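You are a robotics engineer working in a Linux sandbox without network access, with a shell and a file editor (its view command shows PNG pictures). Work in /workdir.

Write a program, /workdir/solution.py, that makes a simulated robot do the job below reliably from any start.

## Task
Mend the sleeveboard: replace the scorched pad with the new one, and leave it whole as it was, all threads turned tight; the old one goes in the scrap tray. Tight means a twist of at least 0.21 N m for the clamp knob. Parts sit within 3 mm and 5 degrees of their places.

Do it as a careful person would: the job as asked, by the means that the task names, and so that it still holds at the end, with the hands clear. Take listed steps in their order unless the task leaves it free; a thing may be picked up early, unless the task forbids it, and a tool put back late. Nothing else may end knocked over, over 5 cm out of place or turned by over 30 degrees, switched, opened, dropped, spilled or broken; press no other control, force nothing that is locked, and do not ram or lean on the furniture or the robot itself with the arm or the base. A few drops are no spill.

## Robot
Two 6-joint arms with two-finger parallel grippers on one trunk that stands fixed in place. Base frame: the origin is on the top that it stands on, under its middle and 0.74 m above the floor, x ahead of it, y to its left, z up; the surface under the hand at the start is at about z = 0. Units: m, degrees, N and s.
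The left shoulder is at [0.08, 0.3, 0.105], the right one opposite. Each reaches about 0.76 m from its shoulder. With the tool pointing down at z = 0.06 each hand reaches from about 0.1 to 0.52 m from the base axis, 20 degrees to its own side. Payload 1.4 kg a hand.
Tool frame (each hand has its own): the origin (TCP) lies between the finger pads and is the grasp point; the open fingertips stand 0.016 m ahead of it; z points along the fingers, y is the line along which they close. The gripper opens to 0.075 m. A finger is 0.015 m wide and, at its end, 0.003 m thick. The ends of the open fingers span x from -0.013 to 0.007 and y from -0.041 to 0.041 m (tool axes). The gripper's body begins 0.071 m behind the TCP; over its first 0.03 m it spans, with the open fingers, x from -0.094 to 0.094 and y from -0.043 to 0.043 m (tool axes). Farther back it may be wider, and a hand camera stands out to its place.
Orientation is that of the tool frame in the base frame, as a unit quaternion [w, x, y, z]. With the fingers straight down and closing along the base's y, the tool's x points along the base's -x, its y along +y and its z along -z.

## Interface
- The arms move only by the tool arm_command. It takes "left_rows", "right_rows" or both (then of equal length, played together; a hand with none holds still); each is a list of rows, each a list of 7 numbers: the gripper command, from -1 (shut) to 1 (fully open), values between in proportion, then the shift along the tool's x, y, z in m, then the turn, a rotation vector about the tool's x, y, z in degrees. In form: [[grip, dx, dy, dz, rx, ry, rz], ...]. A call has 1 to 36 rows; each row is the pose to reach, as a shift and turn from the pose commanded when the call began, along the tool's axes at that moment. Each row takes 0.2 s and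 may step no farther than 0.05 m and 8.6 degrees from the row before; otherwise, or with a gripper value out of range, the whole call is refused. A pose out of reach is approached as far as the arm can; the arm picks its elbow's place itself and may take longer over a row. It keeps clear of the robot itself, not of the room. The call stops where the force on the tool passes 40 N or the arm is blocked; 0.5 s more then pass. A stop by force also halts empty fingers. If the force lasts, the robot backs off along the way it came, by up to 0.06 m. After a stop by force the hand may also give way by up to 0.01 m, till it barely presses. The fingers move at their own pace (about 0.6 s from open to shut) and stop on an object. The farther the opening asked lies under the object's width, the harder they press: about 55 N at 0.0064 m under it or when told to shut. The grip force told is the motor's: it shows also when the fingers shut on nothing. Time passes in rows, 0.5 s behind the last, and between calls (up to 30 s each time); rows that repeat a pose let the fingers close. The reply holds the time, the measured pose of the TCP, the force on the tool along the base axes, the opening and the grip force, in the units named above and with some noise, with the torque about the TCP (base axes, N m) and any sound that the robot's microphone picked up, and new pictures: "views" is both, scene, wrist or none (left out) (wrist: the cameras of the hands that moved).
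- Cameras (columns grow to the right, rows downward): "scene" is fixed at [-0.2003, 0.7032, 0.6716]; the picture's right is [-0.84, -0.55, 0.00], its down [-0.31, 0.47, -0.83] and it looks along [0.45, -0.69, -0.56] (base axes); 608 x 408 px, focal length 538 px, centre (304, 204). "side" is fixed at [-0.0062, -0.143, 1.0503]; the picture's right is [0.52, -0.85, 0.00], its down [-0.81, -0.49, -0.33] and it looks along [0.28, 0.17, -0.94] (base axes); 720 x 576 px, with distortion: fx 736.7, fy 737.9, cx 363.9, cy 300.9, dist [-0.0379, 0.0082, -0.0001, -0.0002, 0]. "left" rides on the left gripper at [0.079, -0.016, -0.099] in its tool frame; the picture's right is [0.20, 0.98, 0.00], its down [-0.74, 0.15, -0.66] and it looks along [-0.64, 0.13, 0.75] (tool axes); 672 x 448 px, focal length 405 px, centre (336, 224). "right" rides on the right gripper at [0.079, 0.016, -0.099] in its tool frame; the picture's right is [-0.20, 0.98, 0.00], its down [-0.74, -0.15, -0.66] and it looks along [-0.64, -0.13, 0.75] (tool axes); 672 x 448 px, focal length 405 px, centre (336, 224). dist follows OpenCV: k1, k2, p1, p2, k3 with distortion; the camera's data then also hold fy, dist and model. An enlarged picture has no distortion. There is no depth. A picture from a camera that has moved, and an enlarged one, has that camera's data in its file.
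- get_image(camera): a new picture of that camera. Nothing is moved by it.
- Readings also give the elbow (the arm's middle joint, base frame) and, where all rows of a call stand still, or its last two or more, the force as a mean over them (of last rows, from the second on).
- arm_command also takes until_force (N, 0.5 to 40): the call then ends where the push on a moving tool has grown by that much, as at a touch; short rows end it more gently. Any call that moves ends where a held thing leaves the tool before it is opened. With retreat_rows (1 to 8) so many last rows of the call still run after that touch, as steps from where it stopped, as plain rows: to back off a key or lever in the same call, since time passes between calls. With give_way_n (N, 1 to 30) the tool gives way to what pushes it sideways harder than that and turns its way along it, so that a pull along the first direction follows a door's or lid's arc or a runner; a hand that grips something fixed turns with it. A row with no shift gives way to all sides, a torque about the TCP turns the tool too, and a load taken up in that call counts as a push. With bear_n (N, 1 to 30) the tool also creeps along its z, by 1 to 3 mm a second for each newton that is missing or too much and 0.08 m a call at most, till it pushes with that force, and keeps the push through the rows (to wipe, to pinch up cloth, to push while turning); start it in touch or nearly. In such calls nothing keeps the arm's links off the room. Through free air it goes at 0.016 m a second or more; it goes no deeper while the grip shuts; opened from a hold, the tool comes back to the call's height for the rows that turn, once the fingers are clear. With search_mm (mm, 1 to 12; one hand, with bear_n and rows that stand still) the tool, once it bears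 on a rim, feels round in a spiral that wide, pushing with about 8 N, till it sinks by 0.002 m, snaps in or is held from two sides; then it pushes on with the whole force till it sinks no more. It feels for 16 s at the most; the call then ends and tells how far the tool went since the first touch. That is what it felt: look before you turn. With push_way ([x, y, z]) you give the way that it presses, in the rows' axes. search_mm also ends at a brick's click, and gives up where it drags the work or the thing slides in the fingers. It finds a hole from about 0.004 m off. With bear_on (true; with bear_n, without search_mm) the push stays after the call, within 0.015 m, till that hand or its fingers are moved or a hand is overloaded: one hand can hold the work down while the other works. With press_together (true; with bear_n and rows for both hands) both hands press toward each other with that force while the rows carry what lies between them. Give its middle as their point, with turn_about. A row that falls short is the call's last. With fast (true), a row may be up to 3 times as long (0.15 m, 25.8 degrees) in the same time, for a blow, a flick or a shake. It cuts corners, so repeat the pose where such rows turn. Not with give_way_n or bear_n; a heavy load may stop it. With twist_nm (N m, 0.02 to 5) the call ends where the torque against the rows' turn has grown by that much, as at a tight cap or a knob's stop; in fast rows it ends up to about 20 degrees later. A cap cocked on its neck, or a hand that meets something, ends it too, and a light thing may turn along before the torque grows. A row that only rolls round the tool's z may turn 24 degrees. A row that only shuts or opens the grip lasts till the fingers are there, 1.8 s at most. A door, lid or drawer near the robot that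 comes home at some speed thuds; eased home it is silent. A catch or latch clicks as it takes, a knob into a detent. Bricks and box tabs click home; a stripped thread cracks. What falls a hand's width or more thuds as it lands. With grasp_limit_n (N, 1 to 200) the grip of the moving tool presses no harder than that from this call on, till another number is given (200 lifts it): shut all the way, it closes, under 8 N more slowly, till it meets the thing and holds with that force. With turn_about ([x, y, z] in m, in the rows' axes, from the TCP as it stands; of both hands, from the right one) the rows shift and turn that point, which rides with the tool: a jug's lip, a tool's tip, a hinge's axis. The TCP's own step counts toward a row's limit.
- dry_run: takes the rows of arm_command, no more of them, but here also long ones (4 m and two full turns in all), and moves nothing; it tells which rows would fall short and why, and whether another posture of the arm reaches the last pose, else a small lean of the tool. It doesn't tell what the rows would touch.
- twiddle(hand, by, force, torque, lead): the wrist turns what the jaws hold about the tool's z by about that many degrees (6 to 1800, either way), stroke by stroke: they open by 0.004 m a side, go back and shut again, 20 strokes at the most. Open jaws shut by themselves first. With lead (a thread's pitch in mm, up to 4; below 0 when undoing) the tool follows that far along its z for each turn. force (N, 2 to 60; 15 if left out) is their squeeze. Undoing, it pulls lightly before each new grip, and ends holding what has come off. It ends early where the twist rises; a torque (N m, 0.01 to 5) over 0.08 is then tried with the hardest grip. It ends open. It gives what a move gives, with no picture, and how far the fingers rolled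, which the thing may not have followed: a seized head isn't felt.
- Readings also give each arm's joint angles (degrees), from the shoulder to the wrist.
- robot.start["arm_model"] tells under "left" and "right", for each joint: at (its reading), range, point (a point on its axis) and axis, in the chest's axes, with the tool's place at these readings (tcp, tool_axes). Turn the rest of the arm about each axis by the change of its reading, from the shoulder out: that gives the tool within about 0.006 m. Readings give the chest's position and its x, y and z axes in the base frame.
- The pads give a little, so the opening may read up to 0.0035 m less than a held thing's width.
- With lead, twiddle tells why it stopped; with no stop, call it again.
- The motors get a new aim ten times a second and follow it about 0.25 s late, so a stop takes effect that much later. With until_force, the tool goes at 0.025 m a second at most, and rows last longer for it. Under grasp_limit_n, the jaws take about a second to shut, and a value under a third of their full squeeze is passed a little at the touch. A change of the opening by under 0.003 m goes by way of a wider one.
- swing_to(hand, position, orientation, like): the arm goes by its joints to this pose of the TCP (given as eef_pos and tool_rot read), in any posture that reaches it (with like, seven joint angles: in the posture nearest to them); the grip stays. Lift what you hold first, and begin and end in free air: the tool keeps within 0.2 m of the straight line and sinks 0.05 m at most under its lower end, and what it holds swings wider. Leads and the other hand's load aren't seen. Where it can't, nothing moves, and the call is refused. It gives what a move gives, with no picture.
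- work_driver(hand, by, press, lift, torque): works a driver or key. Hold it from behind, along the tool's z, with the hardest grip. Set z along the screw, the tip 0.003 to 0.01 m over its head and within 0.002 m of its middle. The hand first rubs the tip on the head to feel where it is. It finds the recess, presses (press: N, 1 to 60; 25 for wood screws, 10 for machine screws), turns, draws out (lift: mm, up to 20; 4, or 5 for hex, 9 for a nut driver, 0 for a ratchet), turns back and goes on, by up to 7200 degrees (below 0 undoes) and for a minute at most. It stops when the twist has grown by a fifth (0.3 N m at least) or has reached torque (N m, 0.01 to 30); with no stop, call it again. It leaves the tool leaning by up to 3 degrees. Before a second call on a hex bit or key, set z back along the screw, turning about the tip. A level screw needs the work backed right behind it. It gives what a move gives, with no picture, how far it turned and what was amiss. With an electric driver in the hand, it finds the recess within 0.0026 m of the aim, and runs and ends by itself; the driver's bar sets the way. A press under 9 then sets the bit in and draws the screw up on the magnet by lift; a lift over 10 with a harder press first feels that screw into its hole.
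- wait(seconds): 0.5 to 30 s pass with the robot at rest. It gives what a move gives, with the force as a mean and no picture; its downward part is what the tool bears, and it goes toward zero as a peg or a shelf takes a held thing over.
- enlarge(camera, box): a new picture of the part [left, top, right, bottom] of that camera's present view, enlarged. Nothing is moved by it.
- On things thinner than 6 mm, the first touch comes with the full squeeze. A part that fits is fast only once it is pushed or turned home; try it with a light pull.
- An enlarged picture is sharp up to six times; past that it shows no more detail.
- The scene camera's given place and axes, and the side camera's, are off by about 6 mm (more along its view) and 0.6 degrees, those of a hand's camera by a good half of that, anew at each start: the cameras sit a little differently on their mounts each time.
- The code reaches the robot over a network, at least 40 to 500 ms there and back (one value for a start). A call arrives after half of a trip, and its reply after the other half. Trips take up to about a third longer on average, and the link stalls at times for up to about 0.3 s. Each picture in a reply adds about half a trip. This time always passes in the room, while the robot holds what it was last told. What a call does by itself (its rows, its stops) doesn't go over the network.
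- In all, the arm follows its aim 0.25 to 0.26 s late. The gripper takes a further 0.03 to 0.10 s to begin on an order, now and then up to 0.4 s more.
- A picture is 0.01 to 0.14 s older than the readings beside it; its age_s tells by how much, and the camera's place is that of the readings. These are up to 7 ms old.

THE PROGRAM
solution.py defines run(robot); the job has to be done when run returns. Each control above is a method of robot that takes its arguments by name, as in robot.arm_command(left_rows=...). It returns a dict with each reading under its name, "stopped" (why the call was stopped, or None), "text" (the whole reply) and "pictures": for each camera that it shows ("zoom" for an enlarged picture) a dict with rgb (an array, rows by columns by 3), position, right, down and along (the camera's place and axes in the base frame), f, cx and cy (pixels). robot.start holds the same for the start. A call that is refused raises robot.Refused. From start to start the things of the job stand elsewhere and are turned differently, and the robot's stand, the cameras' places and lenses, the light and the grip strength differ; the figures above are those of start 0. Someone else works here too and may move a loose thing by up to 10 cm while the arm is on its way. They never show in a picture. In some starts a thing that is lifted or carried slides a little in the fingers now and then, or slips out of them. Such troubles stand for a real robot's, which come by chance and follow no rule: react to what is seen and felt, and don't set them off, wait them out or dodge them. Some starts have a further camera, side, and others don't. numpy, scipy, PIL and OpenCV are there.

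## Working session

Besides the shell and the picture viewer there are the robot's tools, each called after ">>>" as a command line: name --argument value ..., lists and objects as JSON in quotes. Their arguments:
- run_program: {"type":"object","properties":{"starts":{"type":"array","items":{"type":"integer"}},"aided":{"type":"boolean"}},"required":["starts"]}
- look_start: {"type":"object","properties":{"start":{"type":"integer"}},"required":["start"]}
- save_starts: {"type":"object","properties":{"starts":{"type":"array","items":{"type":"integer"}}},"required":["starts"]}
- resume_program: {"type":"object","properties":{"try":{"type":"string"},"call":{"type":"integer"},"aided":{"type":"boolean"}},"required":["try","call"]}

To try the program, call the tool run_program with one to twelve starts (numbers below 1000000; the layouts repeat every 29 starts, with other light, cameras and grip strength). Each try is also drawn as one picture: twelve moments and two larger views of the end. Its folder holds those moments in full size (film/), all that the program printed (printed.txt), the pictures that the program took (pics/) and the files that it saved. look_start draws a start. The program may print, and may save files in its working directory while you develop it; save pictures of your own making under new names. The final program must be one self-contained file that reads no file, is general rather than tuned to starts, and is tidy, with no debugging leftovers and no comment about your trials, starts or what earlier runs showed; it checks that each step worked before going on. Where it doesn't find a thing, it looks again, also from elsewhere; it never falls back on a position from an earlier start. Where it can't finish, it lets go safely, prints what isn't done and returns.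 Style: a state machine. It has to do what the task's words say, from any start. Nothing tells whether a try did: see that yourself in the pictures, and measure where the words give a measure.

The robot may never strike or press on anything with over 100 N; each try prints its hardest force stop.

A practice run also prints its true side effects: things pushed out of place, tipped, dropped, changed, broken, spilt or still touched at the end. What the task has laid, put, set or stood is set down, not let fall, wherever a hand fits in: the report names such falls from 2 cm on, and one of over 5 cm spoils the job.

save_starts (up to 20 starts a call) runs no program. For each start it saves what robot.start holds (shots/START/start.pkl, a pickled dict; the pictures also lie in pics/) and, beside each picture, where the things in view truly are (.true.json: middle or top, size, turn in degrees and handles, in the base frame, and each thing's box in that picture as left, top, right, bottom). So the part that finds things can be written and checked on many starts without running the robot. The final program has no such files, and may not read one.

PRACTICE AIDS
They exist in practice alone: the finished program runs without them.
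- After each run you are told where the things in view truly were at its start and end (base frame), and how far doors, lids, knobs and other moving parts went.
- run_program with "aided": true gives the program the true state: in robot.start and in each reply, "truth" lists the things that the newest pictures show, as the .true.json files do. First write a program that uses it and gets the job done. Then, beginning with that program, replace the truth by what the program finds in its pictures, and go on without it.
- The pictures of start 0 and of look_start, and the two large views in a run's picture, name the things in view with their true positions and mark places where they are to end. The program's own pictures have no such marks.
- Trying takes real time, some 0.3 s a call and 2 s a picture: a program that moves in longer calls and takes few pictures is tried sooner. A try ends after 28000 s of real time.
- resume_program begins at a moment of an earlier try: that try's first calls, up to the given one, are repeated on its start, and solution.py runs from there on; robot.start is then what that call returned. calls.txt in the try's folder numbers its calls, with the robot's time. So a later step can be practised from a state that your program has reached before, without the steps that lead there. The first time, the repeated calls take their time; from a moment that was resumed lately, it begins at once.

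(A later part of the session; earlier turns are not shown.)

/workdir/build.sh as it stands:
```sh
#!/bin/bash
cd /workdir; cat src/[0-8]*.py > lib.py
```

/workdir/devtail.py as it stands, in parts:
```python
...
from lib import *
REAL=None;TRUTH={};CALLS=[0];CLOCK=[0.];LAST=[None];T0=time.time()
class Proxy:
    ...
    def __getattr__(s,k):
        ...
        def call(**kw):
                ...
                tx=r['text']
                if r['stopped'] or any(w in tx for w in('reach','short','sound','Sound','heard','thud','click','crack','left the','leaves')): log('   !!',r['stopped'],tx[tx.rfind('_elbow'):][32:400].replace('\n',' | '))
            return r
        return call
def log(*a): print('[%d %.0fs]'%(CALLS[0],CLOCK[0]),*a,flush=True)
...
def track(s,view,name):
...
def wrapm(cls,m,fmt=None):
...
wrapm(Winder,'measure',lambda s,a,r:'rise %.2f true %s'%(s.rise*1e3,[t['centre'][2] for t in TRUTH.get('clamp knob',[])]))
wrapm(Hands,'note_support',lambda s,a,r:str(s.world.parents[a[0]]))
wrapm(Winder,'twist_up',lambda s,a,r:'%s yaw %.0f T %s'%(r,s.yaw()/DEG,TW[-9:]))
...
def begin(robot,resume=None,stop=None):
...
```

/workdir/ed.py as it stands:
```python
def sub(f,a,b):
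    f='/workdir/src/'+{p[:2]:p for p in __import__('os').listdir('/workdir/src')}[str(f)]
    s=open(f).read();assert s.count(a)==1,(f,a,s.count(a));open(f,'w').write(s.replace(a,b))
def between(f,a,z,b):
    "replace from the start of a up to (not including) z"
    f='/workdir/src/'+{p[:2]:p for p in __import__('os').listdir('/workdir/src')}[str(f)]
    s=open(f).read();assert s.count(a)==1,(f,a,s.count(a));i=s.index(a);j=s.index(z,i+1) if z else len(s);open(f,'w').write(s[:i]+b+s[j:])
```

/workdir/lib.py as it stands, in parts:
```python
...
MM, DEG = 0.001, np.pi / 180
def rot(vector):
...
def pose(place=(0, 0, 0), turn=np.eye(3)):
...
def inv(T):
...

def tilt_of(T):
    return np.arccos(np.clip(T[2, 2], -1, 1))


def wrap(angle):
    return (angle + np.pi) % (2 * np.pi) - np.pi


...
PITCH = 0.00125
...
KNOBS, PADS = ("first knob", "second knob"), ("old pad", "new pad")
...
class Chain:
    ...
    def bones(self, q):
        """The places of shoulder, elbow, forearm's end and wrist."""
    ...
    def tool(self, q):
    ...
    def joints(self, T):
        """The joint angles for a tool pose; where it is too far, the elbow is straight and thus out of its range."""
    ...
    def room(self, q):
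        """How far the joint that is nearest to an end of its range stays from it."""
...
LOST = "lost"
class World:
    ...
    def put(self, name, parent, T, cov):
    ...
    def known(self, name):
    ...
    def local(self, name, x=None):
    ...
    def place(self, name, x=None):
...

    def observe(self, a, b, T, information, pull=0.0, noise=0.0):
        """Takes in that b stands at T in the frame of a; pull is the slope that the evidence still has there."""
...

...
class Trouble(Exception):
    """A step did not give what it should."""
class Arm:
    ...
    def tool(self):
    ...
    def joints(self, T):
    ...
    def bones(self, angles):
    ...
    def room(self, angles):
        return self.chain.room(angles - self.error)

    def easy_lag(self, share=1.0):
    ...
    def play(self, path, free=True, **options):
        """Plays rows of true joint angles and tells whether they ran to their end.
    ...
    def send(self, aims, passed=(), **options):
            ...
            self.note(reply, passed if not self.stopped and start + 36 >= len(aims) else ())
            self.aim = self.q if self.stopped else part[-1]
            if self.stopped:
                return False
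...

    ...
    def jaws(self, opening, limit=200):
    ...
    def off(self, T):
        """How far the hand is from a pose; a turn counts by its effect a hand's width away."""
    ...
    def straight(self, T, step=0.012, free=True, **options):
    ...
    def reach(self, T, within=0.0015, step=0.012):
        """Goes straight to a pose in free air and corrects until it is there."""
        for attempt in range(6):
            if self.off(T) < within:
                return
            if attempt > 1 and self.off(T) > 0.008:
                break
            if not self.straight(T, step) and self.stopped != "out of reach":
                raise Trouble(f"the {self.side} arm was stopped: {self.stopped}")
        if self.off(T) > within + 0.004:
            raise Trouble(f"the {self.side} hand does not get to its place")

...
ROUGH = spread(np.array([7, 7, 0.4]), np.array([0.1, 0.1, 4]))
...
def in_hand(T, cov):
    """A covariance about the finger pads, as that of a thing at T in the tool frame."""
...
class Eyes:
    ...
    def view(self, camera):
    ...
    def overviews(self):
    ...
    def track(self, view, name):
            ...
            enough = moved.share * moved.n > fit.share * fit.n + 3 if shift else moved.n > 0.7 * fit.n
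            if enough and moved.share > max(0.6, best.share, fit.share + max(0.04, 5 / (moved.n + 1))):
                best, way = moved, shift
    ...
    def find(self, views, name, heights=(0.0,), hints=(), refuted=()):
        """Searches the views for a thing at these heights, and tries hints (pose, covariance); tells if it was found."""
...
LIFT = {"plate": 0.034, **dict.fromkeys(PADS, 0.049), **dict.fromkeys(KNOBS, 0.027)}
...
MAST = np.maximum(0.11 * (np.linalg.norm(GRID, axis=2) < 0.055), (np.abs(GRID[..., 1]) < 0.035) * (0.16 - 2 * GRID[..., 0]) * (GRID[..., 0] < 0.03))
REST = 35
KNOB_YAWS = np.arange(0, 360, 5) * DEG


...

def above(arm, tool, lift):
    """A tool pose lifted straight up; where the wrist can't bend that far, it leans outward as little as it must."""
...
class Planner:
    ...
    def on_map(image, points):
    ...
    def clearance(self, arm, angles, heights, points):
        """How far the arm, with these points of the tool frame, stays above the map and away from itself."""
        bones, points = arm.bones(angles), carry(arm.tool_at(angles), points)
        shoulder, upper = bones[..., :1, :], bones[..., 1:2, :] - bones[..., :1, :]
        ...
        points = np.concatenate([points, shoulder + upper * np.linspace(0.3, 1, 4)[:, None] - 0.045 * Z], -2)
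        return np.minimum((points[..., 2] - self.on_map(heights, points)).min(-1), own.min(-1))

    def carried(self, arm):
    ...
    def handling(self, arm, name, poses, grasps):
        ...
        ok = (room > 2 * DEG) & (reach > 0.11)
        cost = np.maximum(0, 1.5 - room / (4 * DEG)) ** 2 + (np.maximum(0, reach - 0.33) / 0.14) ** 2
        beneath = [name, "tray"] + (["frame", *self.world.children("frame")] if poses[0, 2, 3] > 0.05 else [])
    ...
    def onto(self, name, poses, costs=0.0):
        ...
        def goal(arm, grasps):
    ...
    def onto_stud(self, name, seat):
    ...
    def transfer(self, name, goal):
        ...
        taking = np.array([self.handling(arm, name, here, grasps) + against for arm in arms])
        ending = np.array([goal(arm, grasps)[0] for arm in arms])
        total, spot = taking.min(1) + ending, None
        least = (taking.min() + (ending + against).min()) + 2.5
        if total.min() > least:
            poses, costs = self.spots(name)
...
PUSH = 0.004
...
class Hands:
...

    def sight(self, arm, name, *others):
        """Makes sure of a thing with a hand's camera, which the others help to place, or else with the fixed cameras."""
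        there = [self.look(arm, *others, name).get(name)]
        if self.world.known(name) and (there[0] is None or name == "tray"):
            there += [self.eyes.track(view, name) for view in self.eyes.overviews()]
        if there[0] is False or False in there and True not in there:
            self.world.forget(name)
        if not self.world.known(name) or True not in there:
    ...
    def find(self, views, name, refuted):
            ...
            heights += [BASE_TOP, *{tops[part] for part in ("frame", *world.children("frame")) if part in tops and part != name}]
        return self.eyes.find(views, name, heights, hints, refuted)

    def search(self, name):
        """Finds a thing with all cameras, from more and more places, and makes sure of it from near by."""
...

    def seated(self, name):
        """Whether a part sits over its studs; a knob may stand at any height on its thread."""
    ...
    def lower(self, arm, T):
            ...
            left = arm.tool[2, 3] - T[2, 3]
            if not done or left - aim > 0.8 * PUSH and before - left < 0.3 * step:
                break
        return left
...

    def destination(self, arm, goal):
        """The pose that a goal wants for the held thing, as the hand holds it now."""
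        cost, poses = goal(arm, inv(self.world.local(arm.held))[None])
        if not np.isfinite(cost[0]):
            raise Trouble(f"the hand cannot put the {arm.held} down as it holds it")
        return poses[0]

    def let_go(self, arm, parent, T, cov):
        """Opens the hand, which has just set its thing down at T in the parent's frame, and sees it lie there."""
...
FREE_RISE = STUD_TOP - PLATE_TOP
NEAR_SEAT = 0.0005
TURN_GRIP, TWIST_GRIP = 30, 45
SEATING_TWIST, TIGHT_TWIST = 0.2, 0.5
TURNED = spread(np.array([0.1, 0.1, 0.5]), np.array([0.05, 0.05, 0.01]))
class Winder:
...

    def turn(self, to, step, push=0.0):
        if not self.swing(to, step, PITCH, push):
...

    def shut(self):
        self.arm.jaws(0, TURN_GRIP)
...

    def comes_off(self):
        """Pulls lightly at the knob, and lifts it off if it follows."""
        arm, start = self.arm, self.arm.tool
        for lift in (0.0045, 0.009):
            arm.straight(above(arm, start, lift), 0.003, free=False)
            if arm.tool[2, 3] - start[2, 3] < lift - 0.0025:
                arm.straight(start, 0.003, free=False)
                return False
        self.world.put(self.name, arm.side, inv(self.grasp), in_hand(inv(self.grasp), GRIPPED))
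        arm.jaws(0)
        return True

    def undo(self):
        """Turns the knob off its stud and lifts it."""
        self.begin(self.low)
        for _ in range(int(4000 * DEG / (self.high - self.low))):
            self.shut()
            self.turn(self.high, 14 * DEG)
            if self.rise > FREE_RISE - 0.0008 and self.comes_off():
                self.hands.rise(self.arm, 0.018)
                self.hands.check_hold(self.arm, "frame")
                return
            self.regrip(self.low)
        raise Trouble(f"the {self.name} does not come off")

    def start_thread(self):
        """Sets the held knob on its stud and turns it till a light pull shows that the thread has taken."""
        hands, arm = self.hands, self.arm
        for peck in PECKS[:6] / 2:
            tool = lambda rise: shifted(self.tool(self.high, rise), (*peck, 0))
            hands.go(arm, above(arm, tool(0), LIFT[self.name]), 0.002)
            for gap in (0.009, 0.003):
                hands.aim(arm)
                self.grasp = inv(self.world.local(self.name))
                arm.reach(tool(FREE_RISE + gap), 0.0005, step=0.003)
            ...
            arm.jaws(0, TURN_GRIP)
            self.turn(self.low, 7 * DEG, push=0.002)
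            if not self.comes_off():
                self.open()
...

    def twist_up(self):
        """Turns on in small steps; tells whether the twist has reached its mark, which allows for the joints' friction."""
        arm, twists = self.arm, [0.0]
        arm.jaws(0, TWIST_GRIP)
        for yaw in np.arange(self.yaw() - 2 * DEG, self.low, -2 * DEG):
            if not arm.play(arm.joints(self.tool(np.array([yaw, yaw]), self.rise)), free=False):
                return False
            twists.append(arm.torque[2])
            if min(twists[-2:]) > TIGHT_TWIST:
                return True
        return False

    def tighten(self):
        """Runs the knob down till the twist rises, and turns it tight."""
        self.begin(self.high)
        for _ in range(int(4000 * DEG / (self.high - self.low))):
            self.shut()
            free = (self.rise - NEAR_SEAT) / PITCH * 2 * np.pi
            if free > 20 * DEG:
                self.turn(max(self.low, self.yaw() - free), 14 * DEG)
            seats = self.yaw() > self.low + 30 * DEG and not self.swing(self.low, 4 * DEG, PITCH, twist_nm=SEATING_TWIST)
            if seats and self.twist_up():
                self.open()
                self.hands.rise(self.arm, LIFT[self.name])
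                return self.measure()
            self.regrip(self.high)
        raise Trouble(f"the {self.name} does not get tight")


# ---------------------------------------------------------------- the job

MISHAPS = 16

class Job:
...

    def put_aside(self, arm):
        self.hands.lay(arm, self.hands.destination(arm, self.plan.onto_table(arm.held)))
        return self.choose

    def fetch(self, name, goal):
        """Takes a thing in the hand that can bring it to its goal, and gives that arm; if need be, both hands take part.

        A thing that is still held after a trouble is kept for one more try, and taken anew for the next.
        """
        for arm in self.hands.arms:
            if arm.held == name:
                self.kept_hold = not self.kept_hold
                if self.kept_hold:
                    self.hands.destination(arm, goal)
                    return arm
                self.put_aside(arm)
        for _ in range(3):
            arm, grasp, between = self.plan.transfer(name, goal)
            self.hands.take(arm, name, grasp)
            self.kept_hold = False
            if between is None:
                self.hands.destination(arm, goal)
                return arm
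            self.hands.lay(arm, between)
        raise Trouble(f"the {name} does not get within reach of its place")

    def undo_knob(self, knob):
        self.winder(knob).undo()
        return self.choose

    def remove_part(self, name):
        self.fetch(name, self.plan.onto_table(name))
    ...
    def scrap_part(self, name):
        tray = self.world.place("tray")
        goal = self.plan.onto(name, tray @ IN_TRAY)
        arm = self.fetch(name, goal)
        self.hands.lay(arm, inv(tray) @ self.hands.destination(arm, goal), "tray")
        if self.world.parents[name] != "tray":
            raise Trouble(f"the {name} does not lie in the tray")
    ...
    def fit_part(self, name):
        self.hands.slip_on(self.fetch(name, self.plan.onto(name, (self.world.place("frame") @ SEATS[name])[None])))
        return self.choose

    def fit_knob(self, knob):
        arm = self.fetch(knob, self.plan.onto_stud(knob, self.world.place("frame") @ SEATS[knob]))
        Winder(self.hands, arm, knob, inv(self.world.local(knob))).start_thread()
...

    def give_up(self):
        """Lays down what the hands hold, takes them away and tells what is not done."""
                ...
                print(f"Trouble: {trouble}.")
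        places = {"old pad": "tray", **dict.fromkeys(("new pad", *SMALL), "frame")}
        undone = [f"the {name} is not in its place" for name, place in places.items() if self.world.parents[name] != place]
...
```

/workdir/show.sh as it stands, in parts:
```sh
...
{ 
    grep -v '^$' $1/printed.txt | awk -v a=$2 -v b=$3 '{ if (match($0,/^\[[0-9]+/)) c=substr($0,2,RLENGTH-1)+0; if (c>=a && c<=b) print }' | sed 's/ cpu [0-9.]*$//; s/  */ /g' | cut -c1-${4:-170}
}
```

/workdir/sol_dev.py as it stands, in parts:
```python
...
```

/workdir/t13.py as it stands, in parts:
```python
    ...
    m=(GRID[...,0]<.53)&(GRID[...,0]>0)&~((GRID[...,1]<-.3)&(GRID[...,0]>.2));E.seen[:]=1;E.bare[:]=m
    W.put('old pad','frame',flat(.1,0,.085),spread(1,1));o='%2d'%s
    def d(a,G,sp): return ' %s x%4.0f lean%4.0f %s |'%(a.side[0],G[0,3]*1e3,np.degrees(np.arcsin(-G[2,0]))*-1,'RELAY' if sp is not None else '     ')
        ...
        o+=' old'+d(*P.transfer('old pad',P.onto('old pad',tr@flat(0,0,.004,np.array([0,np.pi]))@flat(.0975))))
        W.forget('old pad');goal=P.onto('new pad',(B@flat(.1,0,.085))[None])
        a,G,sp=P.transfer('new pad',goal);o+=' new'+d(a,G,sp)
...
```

>>> resume_program --try "018_start94" --call 277 --aided true

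```text
start 94: the program ran to its end; ended at 765 s after 33 calls; force stops 0; side effects: sleeve knob1 is still touched; picture: runs/021_start94/film.png
truly, at the start (base frame, m): sleeveboard frame middle [0.21, -0.039, 0.06], turned -63.0 degrees; new pad middle [0.42, 0.182, 0.008], turned -108.0 degrees; clamp plate middle [0.256, -0.128, 0.107], turned -63.0 degrees; clamp knob middle [0.242, -0.102, 0.122], turned -63.0 degrees; clamp knob middle [0.27, -0.155, 0.122], turned -63.0 degrees; scorched pad middle [0.211, -0.042, 0.093], turned -63.0 degrees; scrap tray top [0.402, -0.266, 0.004], turned -92.0 degrees; scrap tray middle [0.402, -0.266, 0.013], turned -92.0 degrees; sleeveboard leaflet middle [0.624, -0.111, 0.133], turned -86.0 degrees; insulating board middle [0.414, -0.584, 0.014], turned -90.0 degrees; mica sheet middle [0.336, -0.593, 0.014], turned -90.0 degrees; plate rest middle [0.373, -0.611, 0.006], turned -90.0 degrees; heating element middle [0.492, -0.593, 0.045], turned -90.0 degrees; pressure plate middle [0.258, -0.584, 0.021], turned -90.0 degrees
truly, at the end (base frame, m): sleeveboard frame middle [0.21, -0.04, 0.06], turned -63.0 degrees; new pad middle [0.42, 0.182, 0.008], turned -108.0 degrees; clamp plate middle [0.255, -0.129, 0.107], turned -63.0 degrees; clamp knob middle [0.332, -0.027, 0.009], turned 40.0 degrees; clamp knob middle [0.27, -0.154, 0.139], turned -130.0 degrees; scorched pad middle [0.211, -0.042, 0.093], turned -63.0 degrees; scrap tray top [0.402, -0.266, 0.004], turned -92.0 degrees; scrap tray middle [0.402, -0.266, 0.013], turned -92.0 degrees; sleeveboard leaflet middle [0.624, -0.111, 0.133], turned -86.0 degrees
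[278 702s]   jaws right 47.2 cpu 0.0
[282 710s]   travel right to [ 256. -157.  165.] off 0.8 cpu 0.1
[284 712s]   track right frame True 0.74/116 0.73/116 0.74/116 moved 0.7mm 0.2deg err -11.9 -3.1 0.5 yaw 0.4 tilt 0.1/0 2.9s
[284 712s]   track right second knob True 0.98/56 moved 0.5mm 0.0deg err -11.9 -2.4 0.9 yaw 0.0 tilt 0.1/0 0.0s
[290 726s]   lower right left 0.7 side [ 0.2 -0.4] F [-0.9  0.8  1.3] cpu 0.0
[292 728s]   track right frame True 0.75/190 0.75/190 0.75/190 moved 1.6mm 0.3deg err -11.9 -3.2 0.5 yaw 0.4 tilt 0.1/0 4.0s
[292 728s]   track right second knob True 0.94/58 moved 0.4mm 0.0deg err -11.8 -2.4 0.8 yaw 0.0 tilt 0.1/0 0.0s
[292 728s]   measure rise 6.33 true [0.009, 0.128] cpu 4.2
[293 734s]   jaws right 29.3 cpu 0.0
[294 737s]   swing True yaw 346 (345..585) rise 6.12 off [-1.1  0.3 -0.8] F [ 3.9 -1.1  1.7] T [ 0.14 -0.07  0.11] cpu 0.0
[295 737s] [([0.27, -0.155, 0.128], -8.0, 0)]
[297 740s] 0.004 -0.2 [-3.8 -2.3 -7.6] [ 0.11 -0.35  0.  ] [([0.27, -0.155, 0.128], -8.0, 0)]
[299 742s] 0.007 0.1 [ -1.3  -0.2 -10. ] [ 0.21 -0.28  0.03] [([0.27, -0.155, 0.128], -8.0, 0)]
[301 745s] 0.01 0.3 [ -2.6  -0.8 -13.9] [ 0.26 -0.3  -0.01] [([0.27, -0.155, 0.128], -9.0, 0)]
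[303 748s] 0.013 0.7 [ -2.9  -1.  -14.9] [ 0.31 -0.38 -0.06] [([0.27, -0.155, 0.128], -9.0, 0)]
[305 759s]   swing True yaw 585 (345..585) rise 6.95 off [-0.3 -1.5 -4.2] F [0.7 2.6 0.9] T [-0.03 -0.04 -0.03] cpu 0.0
[306 759s] [([0.272, -0.154, 0.133], -130.0, 1)]
[308 762s] 0.004 2.7 [-2.5 -1.  -1.7] [ 0.01 -0.04 -0.01] [([0.271, -0.155, 0.136], -130.0, 1)]
[310 764s] 0.007 6.7 [ 0.5 -1.8 -3.1] [ 0.03 -0.03  0.01] [([0.27, -0.154, 0.139], -130.0, 1)]
```

```bash
cd /workdir
. show.sh; ctx(){ grep -v '^$' runs/$1/printed.txt | grep -v -E 'jaws|STATE choose' | grep -m1 -B$3 -A$4 "$2" | sed 's/ cpu [0-9.]*$//; s/  */ /g' | cut -c1-${5:-150}; }; declare -f ctx >> show.sh; ctx 018_start102 'in the way under' 9 8; echo; ctx 018_start99 'in the way under' 9 14; echo; ctx 018_start104 'plate is not seen' 5 8
```

```text
[592 1020s] track right second knob True 0.98/58 0.98/58 moved 0.5mm 0.1deg err -2.2 -6.4 -0.0 yaw 0.0 tilt 0.0/0 0.2s
[597 1029s] lower right left 0.1 side [-0.2 -0.1] F [-1.3 0.5 1.1]
[601 1034s] track right second knob True 0.84/38 0.85/39 moved 1.3mm 0.1deg err -1.1 -6.3 -0.7 yaw 0.0 tilt 0.1/0 0.1s
[603 1044s] travel right to [261. 19. 159.] off 1.6
[605 1045s] track right second knob True 0.82/39 0.82/39 moved 0.1mm 0.1deg err -1.2 -4.7 -1.4 yaw 0.0 tilt 0.1/0 0.2s
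[607 1047s] track right frame True 0.87/414 0.87/414 moved 1.0mm 0.3deg err 0.7 -4.8 -0.2 yaw -0.1 tilt 0.2/0 1.7s
[615 1058s] track right second knob True 0.75/38 0.77/38 moved 0.0mm 0.1deg err -0.9 -5.4 -1.2 yaw 0.0 tilt 0.2/0 0.2s
[617 1059s] track right frame True 0.86/405 0.86/405 moved 0.3mm 0.1deg err 0.7 -4.8 -0.2 yaw -0.1 tilt 0.2/0 1.3s
[624 1070s] lower right left 8.3 side [0.1 0.9] F [0.6 1.6 0.4]
Trouble: something is in the way under the second knob.
[624 1070s] STATE recover wall 1508
[629 1076s] STATE fit_knob ['second knob'] wall 1512
[630 1077s] travel right to [261. 19. 159.] off 1.1
[632 1078s] track right second knob True 0.85/39 0.85/38 moved 0.0mm 0.1deg err -0.4 -5.5 -0.8 yaw 0.0 tilt 0.2/0 0.2s
[634 1080s] track right frame True 0.84/413 0.84/413 0.84/413 moved 0.1mm 0.1deg err 0.7 -4.8 -0.2 yaw -0.1 tilt 0.2/0 11.4s
[642 1100s] track right second knob True 0.76/39 0.77/38 moved 0.0mm 0.0deg err -1.3 -5.1 -0.9 yaw 0.0 tilt 0.3/0 0.2s
[644 1102s] track right frame True 0.83/403 0.83/403 0.83/403 moved 0.5mm 0.2deg err 0.7 -4.8 -0.2 yaw -0.1 tilt 0.2/0 9.7s
[648 1117s] lower right left 3.6 side [-0.8 0.5] F [2.1 4.6 4.2]

[347 721s] track right old pad True 0.98/146 moved 0.1mm 0.1deg err -5.4 1.0 -0.2 yaw 0.4 tilt 0.2/0 0.1s
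[356 734s] lower right left 0.7 side [-0.7 -0.5] F [0.3 0.4 1.1]
[361 741s] track right old pad True 0.96/130 0.96/130 moved 0.7mm 0.2deg err -5.6 1.4 -0.1 yaw 0.2 tilt 1.2/1 0.3s
[365 750s] travel right to [ 452. -133. 72.] off 1.7
[367 752s] track right old pad True 0.99/129 0.99/129 moved 0.1mm 0.1deg err -5.5 3.1 1.6 yaw 0.1 tilt 0.2/0 0.3s
[369 753s] track right tray True 1.00/44 1.00/44 moved 5.3mm 0.3deg err -5.7 1.9 0.0 yaw -0.1 tilt 0.0/0 0.4s
[371 753s] track scene tray True 0.99/61 0.99/61 moved 0.3mm 0.0deg err -5.7 1.9 0.0 yaw -0.1 tilt 0.0/0 0.2s
[371 753s] track side tray True 0.96/54 0.96/54 moved 0.4mm 0.0deg err -5.8 1.8 -0.1 yaw -0.2 tilt 0.0/0 0.2s
[378 764s] lower right left 26.0 side [1.9 0.3] F [1. 0. 1.]
Trouble: something is in the way under the old pad.
[378 764s] STATE recover wall 1315
[383 772s] STATE scrap_part ['old pad'] wall 1320
[384 773s] travel right to [ 452. -132. 72.] off 1.3
[386 774s] track right old pad True 0.99/130 0.99/129 moved 0.0mm 0.0deg err -5.1 2.6 -0.8 yaw -0.1 tilt 0.1/0 0.3s
[388 776s] track right tray True 1.00/48 1.00/48 moved 2.4mm 0.1deg err -6.0 2.0 0.1 yaw -0.2 tilt 0.0/0 0.2s
[390 776s] track scene tray True 0.99/61 0.99/61 moved 0.4mm 0.0deg err -6.0 2.0 0.1 yaw -0.2 tilt 0.0/0 0.2s
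[390 776s] track side tray True 0.96/55 0.96/55 moved 0.1mm 0.0deg err -6.0 2.0 0.0 yaw -0.2 tilt 0.0/0 0.2s
[401 795s] lower right left 3.7 side [1.6 0.7] F [2.5 0.9 4.2]
[407 801s] track right old pad True 1.00/169 1.00/169 moved 0.4mm 0.2deg err -5.7 2.4 0.1 yaw -0.1 tilt 0.0/0 0.3s
[407 801s] note_support old pad tray
[407 801s] STATE fit_part ['new pad'] wall 1347
[407 801s] transfer new pad left x -33 lean 20 
[410 810s] travel right to [ 240. -426. 187.] off 4.0
[417 819s] travel left to [366. 299. 69.] off 3.3

[473 902s] STATE fit_part ['plate'] wall 1430
[473 902s] transfer plate right x -0 lean 0 
[476 909s] travel right to [ 326. -266. 53.] off 0.8
[478 910s] track right frame True 0.64/21 0.49/22 0.56/19 moved 0.8mm 0.2deg err -4.2 -3.8 -0.1 yaw 0.2 tilt 0.2/0 1.2s
[478 910s] track right plate False 0.10/126 0.17/122 moved 0.0mm 0.0deg err 12.8 77.2 0.0 yaw 0.3 tilt 0.1/0 0.4s
Trouble: the plate is not seen where it was.
[478 910s] STATE recover wall 1436
[483 919s] STATE search ['plate'] wall 1441
[485 919s] track scene plate False 0.46/63 0.46/63 moved 0.0mm 0.0deg err -74.7 4.7 101.0 yaw -3.0 tilt 0.0/0 0.1s
[485 919s] track side plate True 0.63/148 0.63/148 moved 25.5mm 0.1deg err -72.9 29.8 101.1 yaw -2.9 tilt 0.0/0 0.4s
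[485 919s] find plate True err -72.9 29.8 101.1 yaw -2.9 tilt 0.0/0
[486 926s] travel right to [ 294. -342. 169.] off 2.1
[490 927s] track right plate False 0.39/166 0.37/168 moved 0.0mm 0.0deg err 144.6 194.8 85.0 yaw -63.0 tilt 0.0/0 0.3s
[490 927s] track scene plate False 0.28/205 0.29/205 moved 0.0mm 0.0deg err 144.6 194.8 85.0 yaw -63.0 tilt 0.0/0 0.3s
```

```bash
cd /workdir && . show.sh; show runs/018_start104 486 530 130 | grep -v jaws | head -30; ls runs/018_start104/pics | awk -F_ '$1>=478 && $1<=490' | grep png | tr '\n' ' '; cat pv.py | head -20
```

```text
[486 926s] travel right to [ 294. -342. 169.] off 2.1
[490 927s] track right plate False 0.39/166 0.37/168 moved 0.0mm 0.0deg err 144.6 194.8 85.0 yaw -63.0 tilt 0.0/0 0.3s
[490 927s] track scene plate False 0.28/205 0.29/205 moved 0.0mm 0.0deg err 144.6 194.8 85.0 yaw -63.0 tilt 0.0/0 0.3s
[490 927s] track side plate True 0.79/149 0.78/148 moved 18.4mm 7.9deg err 154.8 209.8 85.2 yaw -70.9 tilt 0.0/0 0.3s
[490 927s] find plate True err 154.8 209.8 85.2 yaw -70.9 tilt 0.0/0
[491 940s] travel right to [411. -81. 105.] off 1.6
[493 941s] track right plate False 0.17/173 0.31/137 moved 0.0mm 0.0deg err 154.8 209.8 85.2 yaw -70.9 tilt 0.0/0 0.5s
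[494 945s] travel right to [ 267. -375. 187.] off 1.0
[498 946s] track scene plate True 0.70/177 0.70/177 moved 6.4mm 0.7deg err 260.1 248.8 101.0 yaw -73.7 tilt 0.0/0 0.2s
[498 946s] track side plate True 0.59/134 0.67/131 moved 16.1mm 2.3deg err 245.5 241.6 100.8 yaw -71.4 tilt 0.1/0 0.1s
[498 946s] find plate True err 245.5 241.6 100.8 yaw -71.4 tilt 0.1/0
[499 955s] travel right to [ 451. -103. 143.] off 1.7
[503 956s] track right plate False 0.38/174 0.36/174 moved 0.0mm 0.0deg err 258.0 246.6 101.0 yaw -73.0 tilt 0.0/0 0.6s
[503 956s] track scene plate True 0.70/103 0.69/102 moved 15.6mm 0.2deg err 243.0 242.7 101.0 yaw -73.2 tilt 0.0/0 0.4s
[503 956s] track side plate True 0.65/121 0.68/122 moved 1.5mm 1.2deg err 243.2 241.6 100.8 yaw -72.0 tilt 0.1/0 0.2s
[503 956s] find plate True err 243.2 241.6 100.8 yaw -72.0 tilt 0.1/0
[504 967s] travel right to [ 458. -123. 124.] off 2.5
[506 968s] track right plate False 0.33/156 0.38/146 moved 0.0mm 0.0deg err 243.2 241.6 100.8 yaw -72.0 tilt 0.1/0 0.4s
[507 976s] travel right to [ 267. -225. 187.] off 1.4
[511 977s] track scene plate True 0.98/52 0.98/52 moved 0.9mm 2.8deg err -5.5 -5.4 -0.0 yaw -0.8 tilt 0.0/0 0.1s
[511 977s] track side plate True 0.78/175 0.79/175 moved 0.6mm 0.2deg err -5.3 -5.6 -0.2 yaw -0.6 tilt 0.1/0 0.2s
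[511 977s] track right plate True 0.87/175 0.86/175 moved 1.7mm 0.3deg err -5.2 -5.4 -0.3 yaw -0.5 tilt 0.1/0 0.2s
[511 977s] find plate True err -5.2 -5.4 -0.3 yaw -0.5 tilt 0.1/0
[512 986s] travel right to [ 337. -362. 108.] off 1.0
[516 988s] track right plate True 0.95/164 0.95/164 moved 2.2mm 0.7deg err -1.7 -5.1 -0.3 yaw -0.4 tilt 0.1/0 0.3s
[516 988s] track side plate True 0.85/175 0.86/175 moved 2.3mm 0.1deg err -3.6 -4.8 -0.9 yaw -0.4 tilt 0.1/0 0.2s
[516 988s] find plate True err -3.6 -4.8 -0.9 yaw -0.4 tilt 0.1/0
[517 998s] travel right to [ 333. -289. 106.] off 2.0
[519 1000s] track right plate True 0.82/173 0.82/173 moved 1.2mm 0.2deg err -3.8 -4.9 -0.8 yaw -0.4 tilt 0.1/0 0.3s
[519 1000s] note_support plate None
483_right.png 486_right.png 488_right.png import sys,glob,cv2,os
from mont import mont
# usage: pv.py rundir first last [cols] [scale] [filter]
run=sorted(glob.glob('runs/*'+sys.argv[1]+'*'))[-1]; a,b=int(sys.argv[2]),int(sys.argv[3]); cols=int(sys.argv[4]) if len(sys.argv)>4 else 2
sc=float(sys.argv[5]) if len(sys.argv)>5 else 1; fl=sys.argv[6] if len(sys.argv)>6 else ''
ims=[]
for f in sorted(glob.glob(run+'/pics/*.png')):
    n=os.path.basename(f)
    if a<=int(n.split('_')[0])<=b and fl in n and int(n.split('_')[0])>0:
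        im=cv2.imread(f); im=cv2.resize(im,None,fx=sc*672/im.shape[1],fy=sc*672/im.shape[1],interpolation=cv2.INTER_AREA); cv2.putText(im,n[:-4],(4,16),0,.5,(0,255,255),1); ims.append(im)
print(run,len(ims)); cv2.imwrite('view/a.jpg',mont(ims,cols),[1,92])
```

```bash
cd /workdir && cat > e1.py <<'E'
from ed import *
sub(50,'''        return self.chain.room(angles - self.error)
''','''        """The joints' ranges hold both for their true angles and for their readings."""
        return np.minimum(self.chain.room(angles), self.chain.room(angles - self.error))
''')
sub(50,'''            self.aim = self.q if self.stopped else part[-1]
''','''            self.aim = self.q if reply["stopped"] else self.q + self.sag if self.stopped else part[-1]
''')
sub(50,'''            if attempt > 1 and self.off(T) > 0.008:
                break
''','''            if attempt > 2 and self.off(T) > 0.008:
                break
''')
sub(50,"if self.off(T) > within + 0.004:","if self.off(T) > 3 * within + 0.003:")
sub(70,'''        """How far the arm, with these points of the tool frame, stays above the map and away from itself."""
''','''        """How far the arm, with these points of the tool frame, stays above the map, away from itself and off its axis."""
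''')
sub(70,'''        return np.minimum((points[..., 2] - self.on_map(heights, points)).min(-1), own.min(-1))
''','''        off_axis = np.linalg.norm((bones[..., 3, :] - arm.chain.foot)[..., :2], axis=-1) - 0.085
        return np.min([(points[..., 2] - self.on_map(heights, points)).min(-1), own.min(-1), off_axis], 0)
''')
sub(70,'''def above(arm, tool, lift):''','''def drooped(grasps):
    """Grasps of a pad as they are once its nose has sunk in the fingers."""
    return pose(grasps[:, :3, 3], rot(Y * DROOP) @ grasps[:, :3, :3])


def above(arm, tool, lift):''')
sub(70,"REST = 35\n","REST = 35\nDROOP = 9 * DEG\n")
sub(70,'''        ending = np.array([goal(arm, grasps)[0] for arm in arms])
''','''        ending = np.array([goal(arm, grasps)[0] for arm in arms])
        if name in PADS:
            ending = ending + np.clip([goal(arm, drooped(grasps))[0] for arm in arms] - np.minimum(ending, 99), 0, 3)
''')
sub(70,"np.maximum(0, 1.5 - room / (4 * DEG)) ** 2","np.maximum(0, 2 - room / (3.5 * DEG)) ** 2")
sub(80,'''            if not done or left - aim > 0.8 * PUSH and before - left < 0.3 * step:
''','''            bears = left - aim > (0.8 if arm.force[2] > 2.5 else 1.7) * PUSH
            if not done or bears and before - left < 0.3 * step:
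''')
sub(80,'''        return self.eyes.find(views, name, heights, hints, refuted)
''','''        return self.eyes.find(views, name, [z for z in heights if z < world.place(name)[2, 3] + 0.01], hints, refuted)
''')
sub(85,"SEATING_TWIST, TIGHT_TWIST = 0.2, 0.5","SEATING_TWIST, TIGHT_TWIST = 0.25, 0.5")
sub(85,"NEAR_SEAT = 0.0005\n","NEAR_SEAT = 0.0025\nPULL = 0.003\n")
between(85,"    def turn(self, to, step, push=0.0):","    def shut(self):",'''    def turn(self, to, push=0.0):
        """Turns the knob along its thread; tells whether it got there, or whether the twist rose before."""
        step = (7 if self.rise > NEAR_SEAT else 4.5) * DEG
        return self.swing(to, step, PITCH, push, twist_nm=SEATING_TWIST)

    def twist_by_steps(self, to):
        """Turns on in small steps with a firm grip and gives the twist after each, while the fingers stay on the knob."""
        arm, way = self.arm, np.sign(to - self.yaw())
        arm.jaws(0, TWIST_GRIP)
        for yaw in np.arange(self.yaw(), to, way * 2 * DEG)[1:]:
            moved = arm.play(arm.joints(self.tool(np.array([yaw, yaw]), self.rise)), free=False)
            if not moved or np.linalg.norm((arm.tool - self.tool(self.yaw(), self.rise))[:2, 3]) > 0.005:
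                return
            yield -way * arm.torque[2]

''')
between(85,"    def comes_off(self):","    def start_thread(self):",'''    def comes_off(self):
        """Pulls at the knob with some ten newtons, and keeps hold of it if it follows."""
        arm, start = self.arm, self.arm.tool
        arm.straight(above(arm, start, 0.009), 0.002, free=False)
        if arm.tool[2, 3] - start[2, 3] < 0.0035:
            arm.straight(start, 0.003, free=False)
            return False
        self.world.put(self.name, arm.side, inv(self.grasp), in_hand(inv(self.grasp), GRIPPED))
        arm.jaws(0)
        return True

    def loosen(self):
        """Breaks a tight knob loose."""
        twists = []
        for twist_now in self.twist_by_steps(self.high):
            twists.append(twist_now)
            if len(twists) > 4 and max(twists[-2:]) < SEATING_TWIST:
                return

    def undo(self):
        """Turns the knob off its stud and lifts it. At the thread's upper end it comes away only under a pull."""
        self.begin(self.low)
        for _ in range(int(4000 * DEG / (self.high - self.low))):
            self.shut()
            if not self.turn(self.high, -PULL * (self.rise > NEAR_SEAT)) and self.rise < NEAR_SEAT:
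                self.loosen()
            if self.rise > FREE_RISE - NEAR_SEAT and self.comes_off():
                self.hands.rise(self.arm, 0.016)
                self.hands.check_hold(self.arm, "frame")
                return
            self.regrip(self.low)
        raise Trouble(f"the {self.name} does not come off")

''')
sub(85,"            self.turn(self.low, 7 * DEG, push=0.002)\n","            self.turn(self.low, push=0.002)\n")
between(85,"    def twist_up(self):",None,'''    def twist_up(self):
        """Tells whether the twist goes on rising up to its mark, which allows for the joints' friction."""
        twists = [0.0]
        for twist_now in self.twist_by_steps(self.low):
            twists.append(twist_now)
            if min(twists[-2:]) > TIGHT_TWIST:
                return True
            if len(twists) > 12 and max(twists[-3:]) < 0.6 * SEATING_TWIST:
                break
        return False

    def screw_down(self):
        """One stroke down the thread; tells whether the knob is tight at its end."""
        for _ in range(3):
            if self.yaw() < self.low + 10 * DEG or self.turn(self.low):
                break
            if self.twist_up():
                return True
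        return False

    def tighten(self):
        """Runs the knob down till the twist rises, and turns it tight."""
        self.begin(self.high)
        for _ in range(int(4000 * DEG / (self.high - self.low))):
            self.shut()
            if self.screw_down():
                self.open()
                self.hands.rise(self.arm, LIFT[self.name])
                return self.measure()
            self.regrip(self.high)
        raise Trouble(f"the {self.name} does not get tight")
''')
sub(88,"MISHAPS = 16","MISHAPS = 30")
E
python e1.py && ./build.sh && python - <<'E'
import sys;sys.path.insert(0,'/workdir')
from devtail import *
J,st=pickle.load(open('/workdir/runs/018_start98/st/365.pkl','rb'));a=J.hands.arms[0]
for q in ([18.4,-31.2,56.2,55.4,68.8,-78.2],[14.7,-42.9,79.8,73.8,64.3,-73.9],[26.4,-10.4,110.4,75.6,90.,110.9],[37.6,-34.9,86.7,74.1,75.5,-52.1]):
    q=np.array(q)*DEG;print((a.chain.bones(q)[3]-a.chain.foot).round(3),(a.chain.tool(q)[:3,3]-a.chain.foot).round(3))
t=time.time();print(J.plan.transfer('new pad',J.plan.onto('new pad',(J.world.place('frame')@SEATS['new pad'])[None]))[2],time.time()-t)
E
```

```text
[ 0.005 -0.002  0.591] [ 0.16  -0.074  0.61 ]
[ 0.008 -0.002  0.504] [ 0.148 -0.074  0.433]
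[ 0.206 -0.102  0.307] [ 0.213 -0.152  0.143]
[ 0.067 -0.051  0.477] [ 0.158 -0.132  0.355]
[0 0s]   transfer new pad left x -33 lean 20  cpu 0.1
None 0.06185483932495117
```

```bash
cd /workdir && cat > e2.py <<'E'
from ed import *
sub(60,"fit.share + max(0.04, 5 / (moved.n + 1))","fit.share + max(0.04, 10 / (moved.n + 1))")
sub(40,'''    def observe(self, a, b,''','''    def doubt_between(self, a, b):
        """The standard deviation of the level place of b as seen from a."""
        H = self.between(a, b)[1][:2]
        return np.sqrt(np.trace(H @ self.P @ H.T))

    def observe(self, a, b,''')
between(80,"    def sight(self, arm, name, *others):","        if there[0] is False or",'''    def sight(self, arm, name, *others):
        """Makes sure of a thing with a hand's camera, which the others help to place, and if need be with the fixed ones."""
        there = [self.look(arm, *others, name).get(name)]
        vague = there[0] is None or name == "tray" or name == "frame" and self.world.doubt_between(arm.side, name) > 0.002
        if vague and self.world.known(name):
            there += [self.eyes.track(view, name) for view in self.eyes.overviews()]
''')
between(80,"    def search(self, name):","    def seated(self, name):",'''    def confirm(self, name, refuted):
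        """Tells whether a find holds up in two looks from near by."""
        arm = self.visit(name)
        if arm is None or not self.find([self.eyes.view(arm.side), *self.eyes.overviews()], name, refuted):
            return False
        arm = self.visit(name)
        return arm is not None and self.look(arm, name)[name]

    def search(self, name):
        """Finds a thing with all cameras, from more and more places."""
        last, refuted = self.world.place(name), []
        for arm in itertools.chain([None], self.lookouts(name)):
            if self.find(self.eyes.overviews() + ([self.eyes.view(arm.side)] if arm else []), name, refuted):
                found, sure = self.world.place(name), False
                try:
                    sure = self.confirm(name, refuted)
                finally:
                    if not sure:
                        self.world.put(name, LOST, last, ROUGH)
                if sure:
                    return self.note_support(name)
                refuted.append(found)
        raise Trouble(f"the {name} is nowhere to be seen")

''')
sub(50,'''        for attempt in range(6):
            if self.off(T) < within:
''','''        if self.room(self.joints(T)) < -0.5 * DEG and within < 0.004:
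            raise Trouble(f"the {self.side} arm's joints do not go that far")
        for attempt in range(6):
            if self.off(T) < within:
''')
between(80,"    def destination(self, arm, goal):","    def let_go(",'''    def destination(self, arm, goal):
        """The pose that a goal wants for the held thing; None if the hand, as it holds it, can't bring it there."""
        cost, poses = goal(arm, inv(self.world.local(arm.held))[None])
        return poses[0] if np.isfinite(cost[0]) else None

''')
between(88,"    def put_aside(self, arm):","    def undo_knob(",'''    def put_aside(self, arm):
        spot = self.hands.destination(arm, self.plan.onto_table(arm.held))
        if spot is None:
            raise Trouble(f"there is no place to put the {arm.held} down")
        self.hands.lay(arm, spot)
        return self.choose

    def fetch(self, name, goal):
        """Takes a thing in a hand that can bring it to its goal; gives that arm and the pose that the thing is to get.

        Where need be, one hand puts it down for the other. A thing that is still held after a trouble is kept for one
        more try, and taken anew for the next.
        """
        hands = self.hands
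        arm = next((arm for arm in hands.arms if arm.held == name), None)
        keep = self.kept_hold = arm is not None and not self.kept_hold
        for _ in range(5):
            if arm is None:
                arm, grasp, between = self.plan.transfer(name, goal)
                hands.take(arm, name, grasp)
                keep, self.kept_hold = True, False
                if between is not None:
                    hands.lay(arm, between)
            if arm.held and keep and hands.destination(arm, goal) is not None:
                return arm, hands.destination(arm, goal)
            if arm.held:
                self.put_aside(arm)
            arm = None
        raise Trouble(f"the {name} does not get within reach of its place")

''')
sub(88,'''        goal = self.plan.onto(name, tray @ IN_TRAY)
        arm = self.fetch(name, goal)
        self.hands.lay(arm, inv(tray) @ self.hands.destination(arm, goal), "tray")
''','''        arm, place = self.fetch(name, self.plan.onto(name, tray @ IN_TRAY))
        self.hands.lay(arm, inv(tray) @ place, "tray")
''')
sub(88,'''        self.hands.slip_on(self.fetch(name, self.plan.onto(name, (self.world.place("frame") @ SEATS[name])[None])))
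''','''        arm, _ = self.fetch(name, self.plan.onto(name, (self.world.place("frame") @ SEATS[name])[None]))
        self.hands.slip_on(arm)
''')
sub(88,"        arm = self.fetch(knob, self.plan.onto_stud(","        arm, _ = self.fetch(knob, self.plan.onto_stud(")
between(88,"    def give_up(self):","        places = {",'''    def free_hand(self, arm):
        if arm.held:
            self.put_aside(arm)

    def give_up(self):
        """Lays down what the hands hold, takes them away and tells what is not done."""
        steps = [self.recover]
        for arm in self.hands.arms:
            steps += [partial(self.free_hand, arm), self.recover] * 3 + [partial(self.hands.rest, arm)]
        for step in steps:
            try:
                step()
            except (Trouble, self.robot.Refused) as trouble:
                print(f"Trouble: {trouble}.")
''')
s=open('devtail.py').read()
s=s.replace("wrapm(Hands,'note_support'","wrapm(World,'doubt_between',lambda s,a,r:'%.1f'%(r*1e3))\nwrapm(Hands,'note_support'")
s=s.replace("log('   !!',r['stopped'],tx[tx.rfind('_elbow'):][32:400].replace('\\n',' | '))","log('   !!',' | '.join(l for l in tx.split('\\n') if any(w in l for w in('stopped','reach','short','ound','heard','thud','click','crack','left the','leaves')))[:260])")
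s=s.replace("def tilt_of","def _x").replace("REAL=None;","tilt_of=lambda T:np.arccos(np.clip(T[2,2],-1,1))\nREAL=None;")
open('devtail.py','w').write(s)
between(10,"def tilt_of(T):","def wrap(","")
E
python e2.py && ./build.sh && python -c "import devtail" && grep -n "'   !!'" devtail.py | cut -c1-100; sed -i 's/^        goal = .*//' /dev/null; python t13.py 0 1 2 3 4 5 6 7 8 9 10 11 12 13 14 15 16 17 18 19 20 21 22 23 24 25 26 27 28 2>&1 | cut -c1-170
```

```text
24:                if r['stopped'] or any(w in tx for w in('reach','short','sound','Sound','heard','
Traceback (most recent call last):
  File "/workdir/t13.py", line 11, in <module>
    o+=' old'+d(*P.transfer('old pad',P.onto('old pad',tr@flat(0,0,.004,np.array([0,np.pi]))@flat(.0975))))
                 ~~~~~~~~~~^^^^^^^^^^^^^^^^^^^^^^^^^^^^^^^^^^^^^^^^^^^^^^^^^^^^^^^^^^^^^^^^^^^^^^^^^^^^^^^
  File "/workdir/lib.py", line 1298, in transfer
    taking = np.array([self.handling(arm, name, here, grasps) + against for arm in arms])
                       ~~~~~~~~~~~~~^^^^^^^^^^^^^^^^^^^^^^^^^
  File "/workdir/lib.py", line 1243, in handling
    heights = np.maximum(self.heights(None, [name]), grow(self.parked[arm.side], 0.03 / CELL))
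                         ~~~~~~~~~~~~^^^^^^^^^^^^^^
  File "/workdir/lib.py", line 1130, in heights
    bare = (bare & ~self.footprint(world.children(LOST), 0.1)).astype(np.uint8)
                    ~~~~~~~~~~~~~~^^^^^^^^^^^^^^^^^^^^^^^^^^^
  File "/workdir/lib.py", line 1116, in footprint
    covered = self.drawn([(SHAPES[name], self.world.place(name)) for name in names]) > 0
                                         ~~~~~~~~~~~~~~~~^^^^^^
  File "/workdir/lib.py", line 564, in place
    return self.place(self.parents[name], x) @ self.local(name, x)
                      ~~~~~~~~~~~~^^^^^^
KeyError: 'plate'sed: couldn't edit /dev/null: not a regular file
```

```bash
cd /workdir && sed -i "s/^    W.put('old pad','frame',flat(.1,0,.085),spread(1,1));o=/    [W.put(n,LOST,flat(2,2),spread(1,1)) for n in SMALL];W.put('old pad','frame',flat(.1,0,.085),spread(1,1));o=/; s/W.forget('old pad');goal/W.put('old pad',LOST,flat(2,2),spread(1,1));goal/" t13.py && OMP_NUM_THREADS=1 python t13.py $(seq 0 28) 2>&1 | sed 's/  */ /g' | cut -c1-150
```

```text
 0 old r x -14 lean -4 | new l x -33 lean -20 | knob r lean 0 sweep 240 knob r lean 0 sweep 245 0.2s
 1 old r x -14 lean -4 | new l x -15 lean 0 RELAY | r x -14 lean -4 | knob r lean 0 sweep 250 knob r lean 0 sweep 255 3.1s
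 2 old r x -14 lean -4 | new l x -32 lean -16 | knob r lean 0 sweep 245 knob r lean 0 sweep 250 0.3s
 3 old r x -44 lean -4 | new l x -32 lean -12 | knob l lean 0 sweep 240 knob r lean 0 sweep 245 0.3s
 4 old r x -14 lean 4 | new l x -64 lean -24 | knob r lean 0 sweep 245 knob r lean 0 sweep 245 0.3s
 5 old r x -30 lean 0 | new l x -64 lean -24 | knob r lean 0 sweep 245 knob r lean 0 sweep 240 0.3s
 6 old r x -15 lean 0 | new r x 2 lean -12 | knob r lean 0 sweep 245 knob r lean 0 sweep 245 0.2s
 7 old r x -15 lean 0 | new l x -63 lean -20 | knob r lean 0 sweep 240 knob r lean 0 sweep 245 0.2s
 8 old l x -16 lean -4 | new l x -47 lean 12 | knob l lean 0 sweep 245 knob l lean 0 sweep 245 0.2s
 9 old r x 1 lean -4 | new l x -63 lean -20 | knob r lean 0 sweep 240 knob r lean 0 sweep 245 0.2s
10 old r x -15 lean 0 | new l x -33 lean -20 | knob r lean 0 sweep 245 knob r lean 0 sweep 250 0.2s
11 old r x -14 lean -4 | new l x -48 lean -20 | knob r lean 0 sweep 240 knob r lean 0 sweep 240 0.2s
12 old r x 1 lean -4 | new l x -64 lean -24 | knob r lean 0 sweep 250 knob r lean 0 sweep 245 0.2s
13 old r x 16 lean 4 | new l x -47 lean -12 | knob l lean 0 sweep 240 knob r lean 4 sweep 235 0.2s
14 old r x -14 lean 4 | new l x -15 lean 0 RELAY | r x -14 lean -4 | knob r lean 0 sweep 245 knob r lean 0 sweep 245 2.7s
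15 old r x -43 lean -16 | new l x -17 lean -12 | knob l lean 0 sweep 240 knob l lean 4 sweep 235 0.2s
16 old r x -14 lean -4 | new l x -64 lean -24 | knob r lean 0 sweep 245 knob r lean 0 sweep 250 0.2s
17 old r x -30 lean 0 | new l x -34 lean -24 | knob r lean 0 sweep 250 knob r lean 0 sweep 220 0.2s
18 old r x -14 lean -4 | new l x -17 lean -16 | knob r lean 0 sweep 240 knob r lean 0 sweep 245 0.2s
19 old r x -15 lean 0 | new l x -46 lean 4 RELAY | r x 1 lean -4 | knob r lean 0 sweep 245 knob r lean 0 sweep 245 3.1s
20 old r x -44 lean -8 | new l x -32 lean -16 | knob r lean 4 sweep 235 knob r lean 0 sweep 240 0.2s
21 old r x -14 lean -4 | new l x -32 lean -16 | knob r lean 0 sweep 245 knob r lean 0 sweep 245 0.2s
22 old r x -29 lean -4 | new l x -15 lean 0 RELAY | r x -14 lean -4 | knob r lean 0 sweep 250 knob r lean 0 sweep 190 2.7s
23 old r x -14 lean -4 | new l x -17 lean -16 | knob r lean 0 sweep 240 knob r lean 0 sweep 245 0.2s
24 old r x -14 lean -4 | new l x -17 lean -16 | knob r lean 0 sweep 245 knob r lean 0 sweep 245 0.2s
25 old r x -15 lean 0 | new l x -49 lean -24 | knob r lean 0 sweep 245 knob r lean 0 sweep 250 0.2s
26 old r x -15 lean 0 | new l x -64 lean -24 | knob r lean 0 sweep 245 knob r lean 0 sweep 245 2.7s
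27 old r x -14 lean -4 | new r x -32 lean -12 RELAY | r x -14 lean -4 | knob r lean 0 sweep 250 knob r lean 0 sweep 195 2.8s
28 old l x -1 lean -8 | new l x -17 lean -16 | knob l lean 4 sweep 235 knob r lean 4 sweep 240 0.2s
```

```bash
cd /workdir
cp sol_dev.py solution.py
```

```text
(no output)
```

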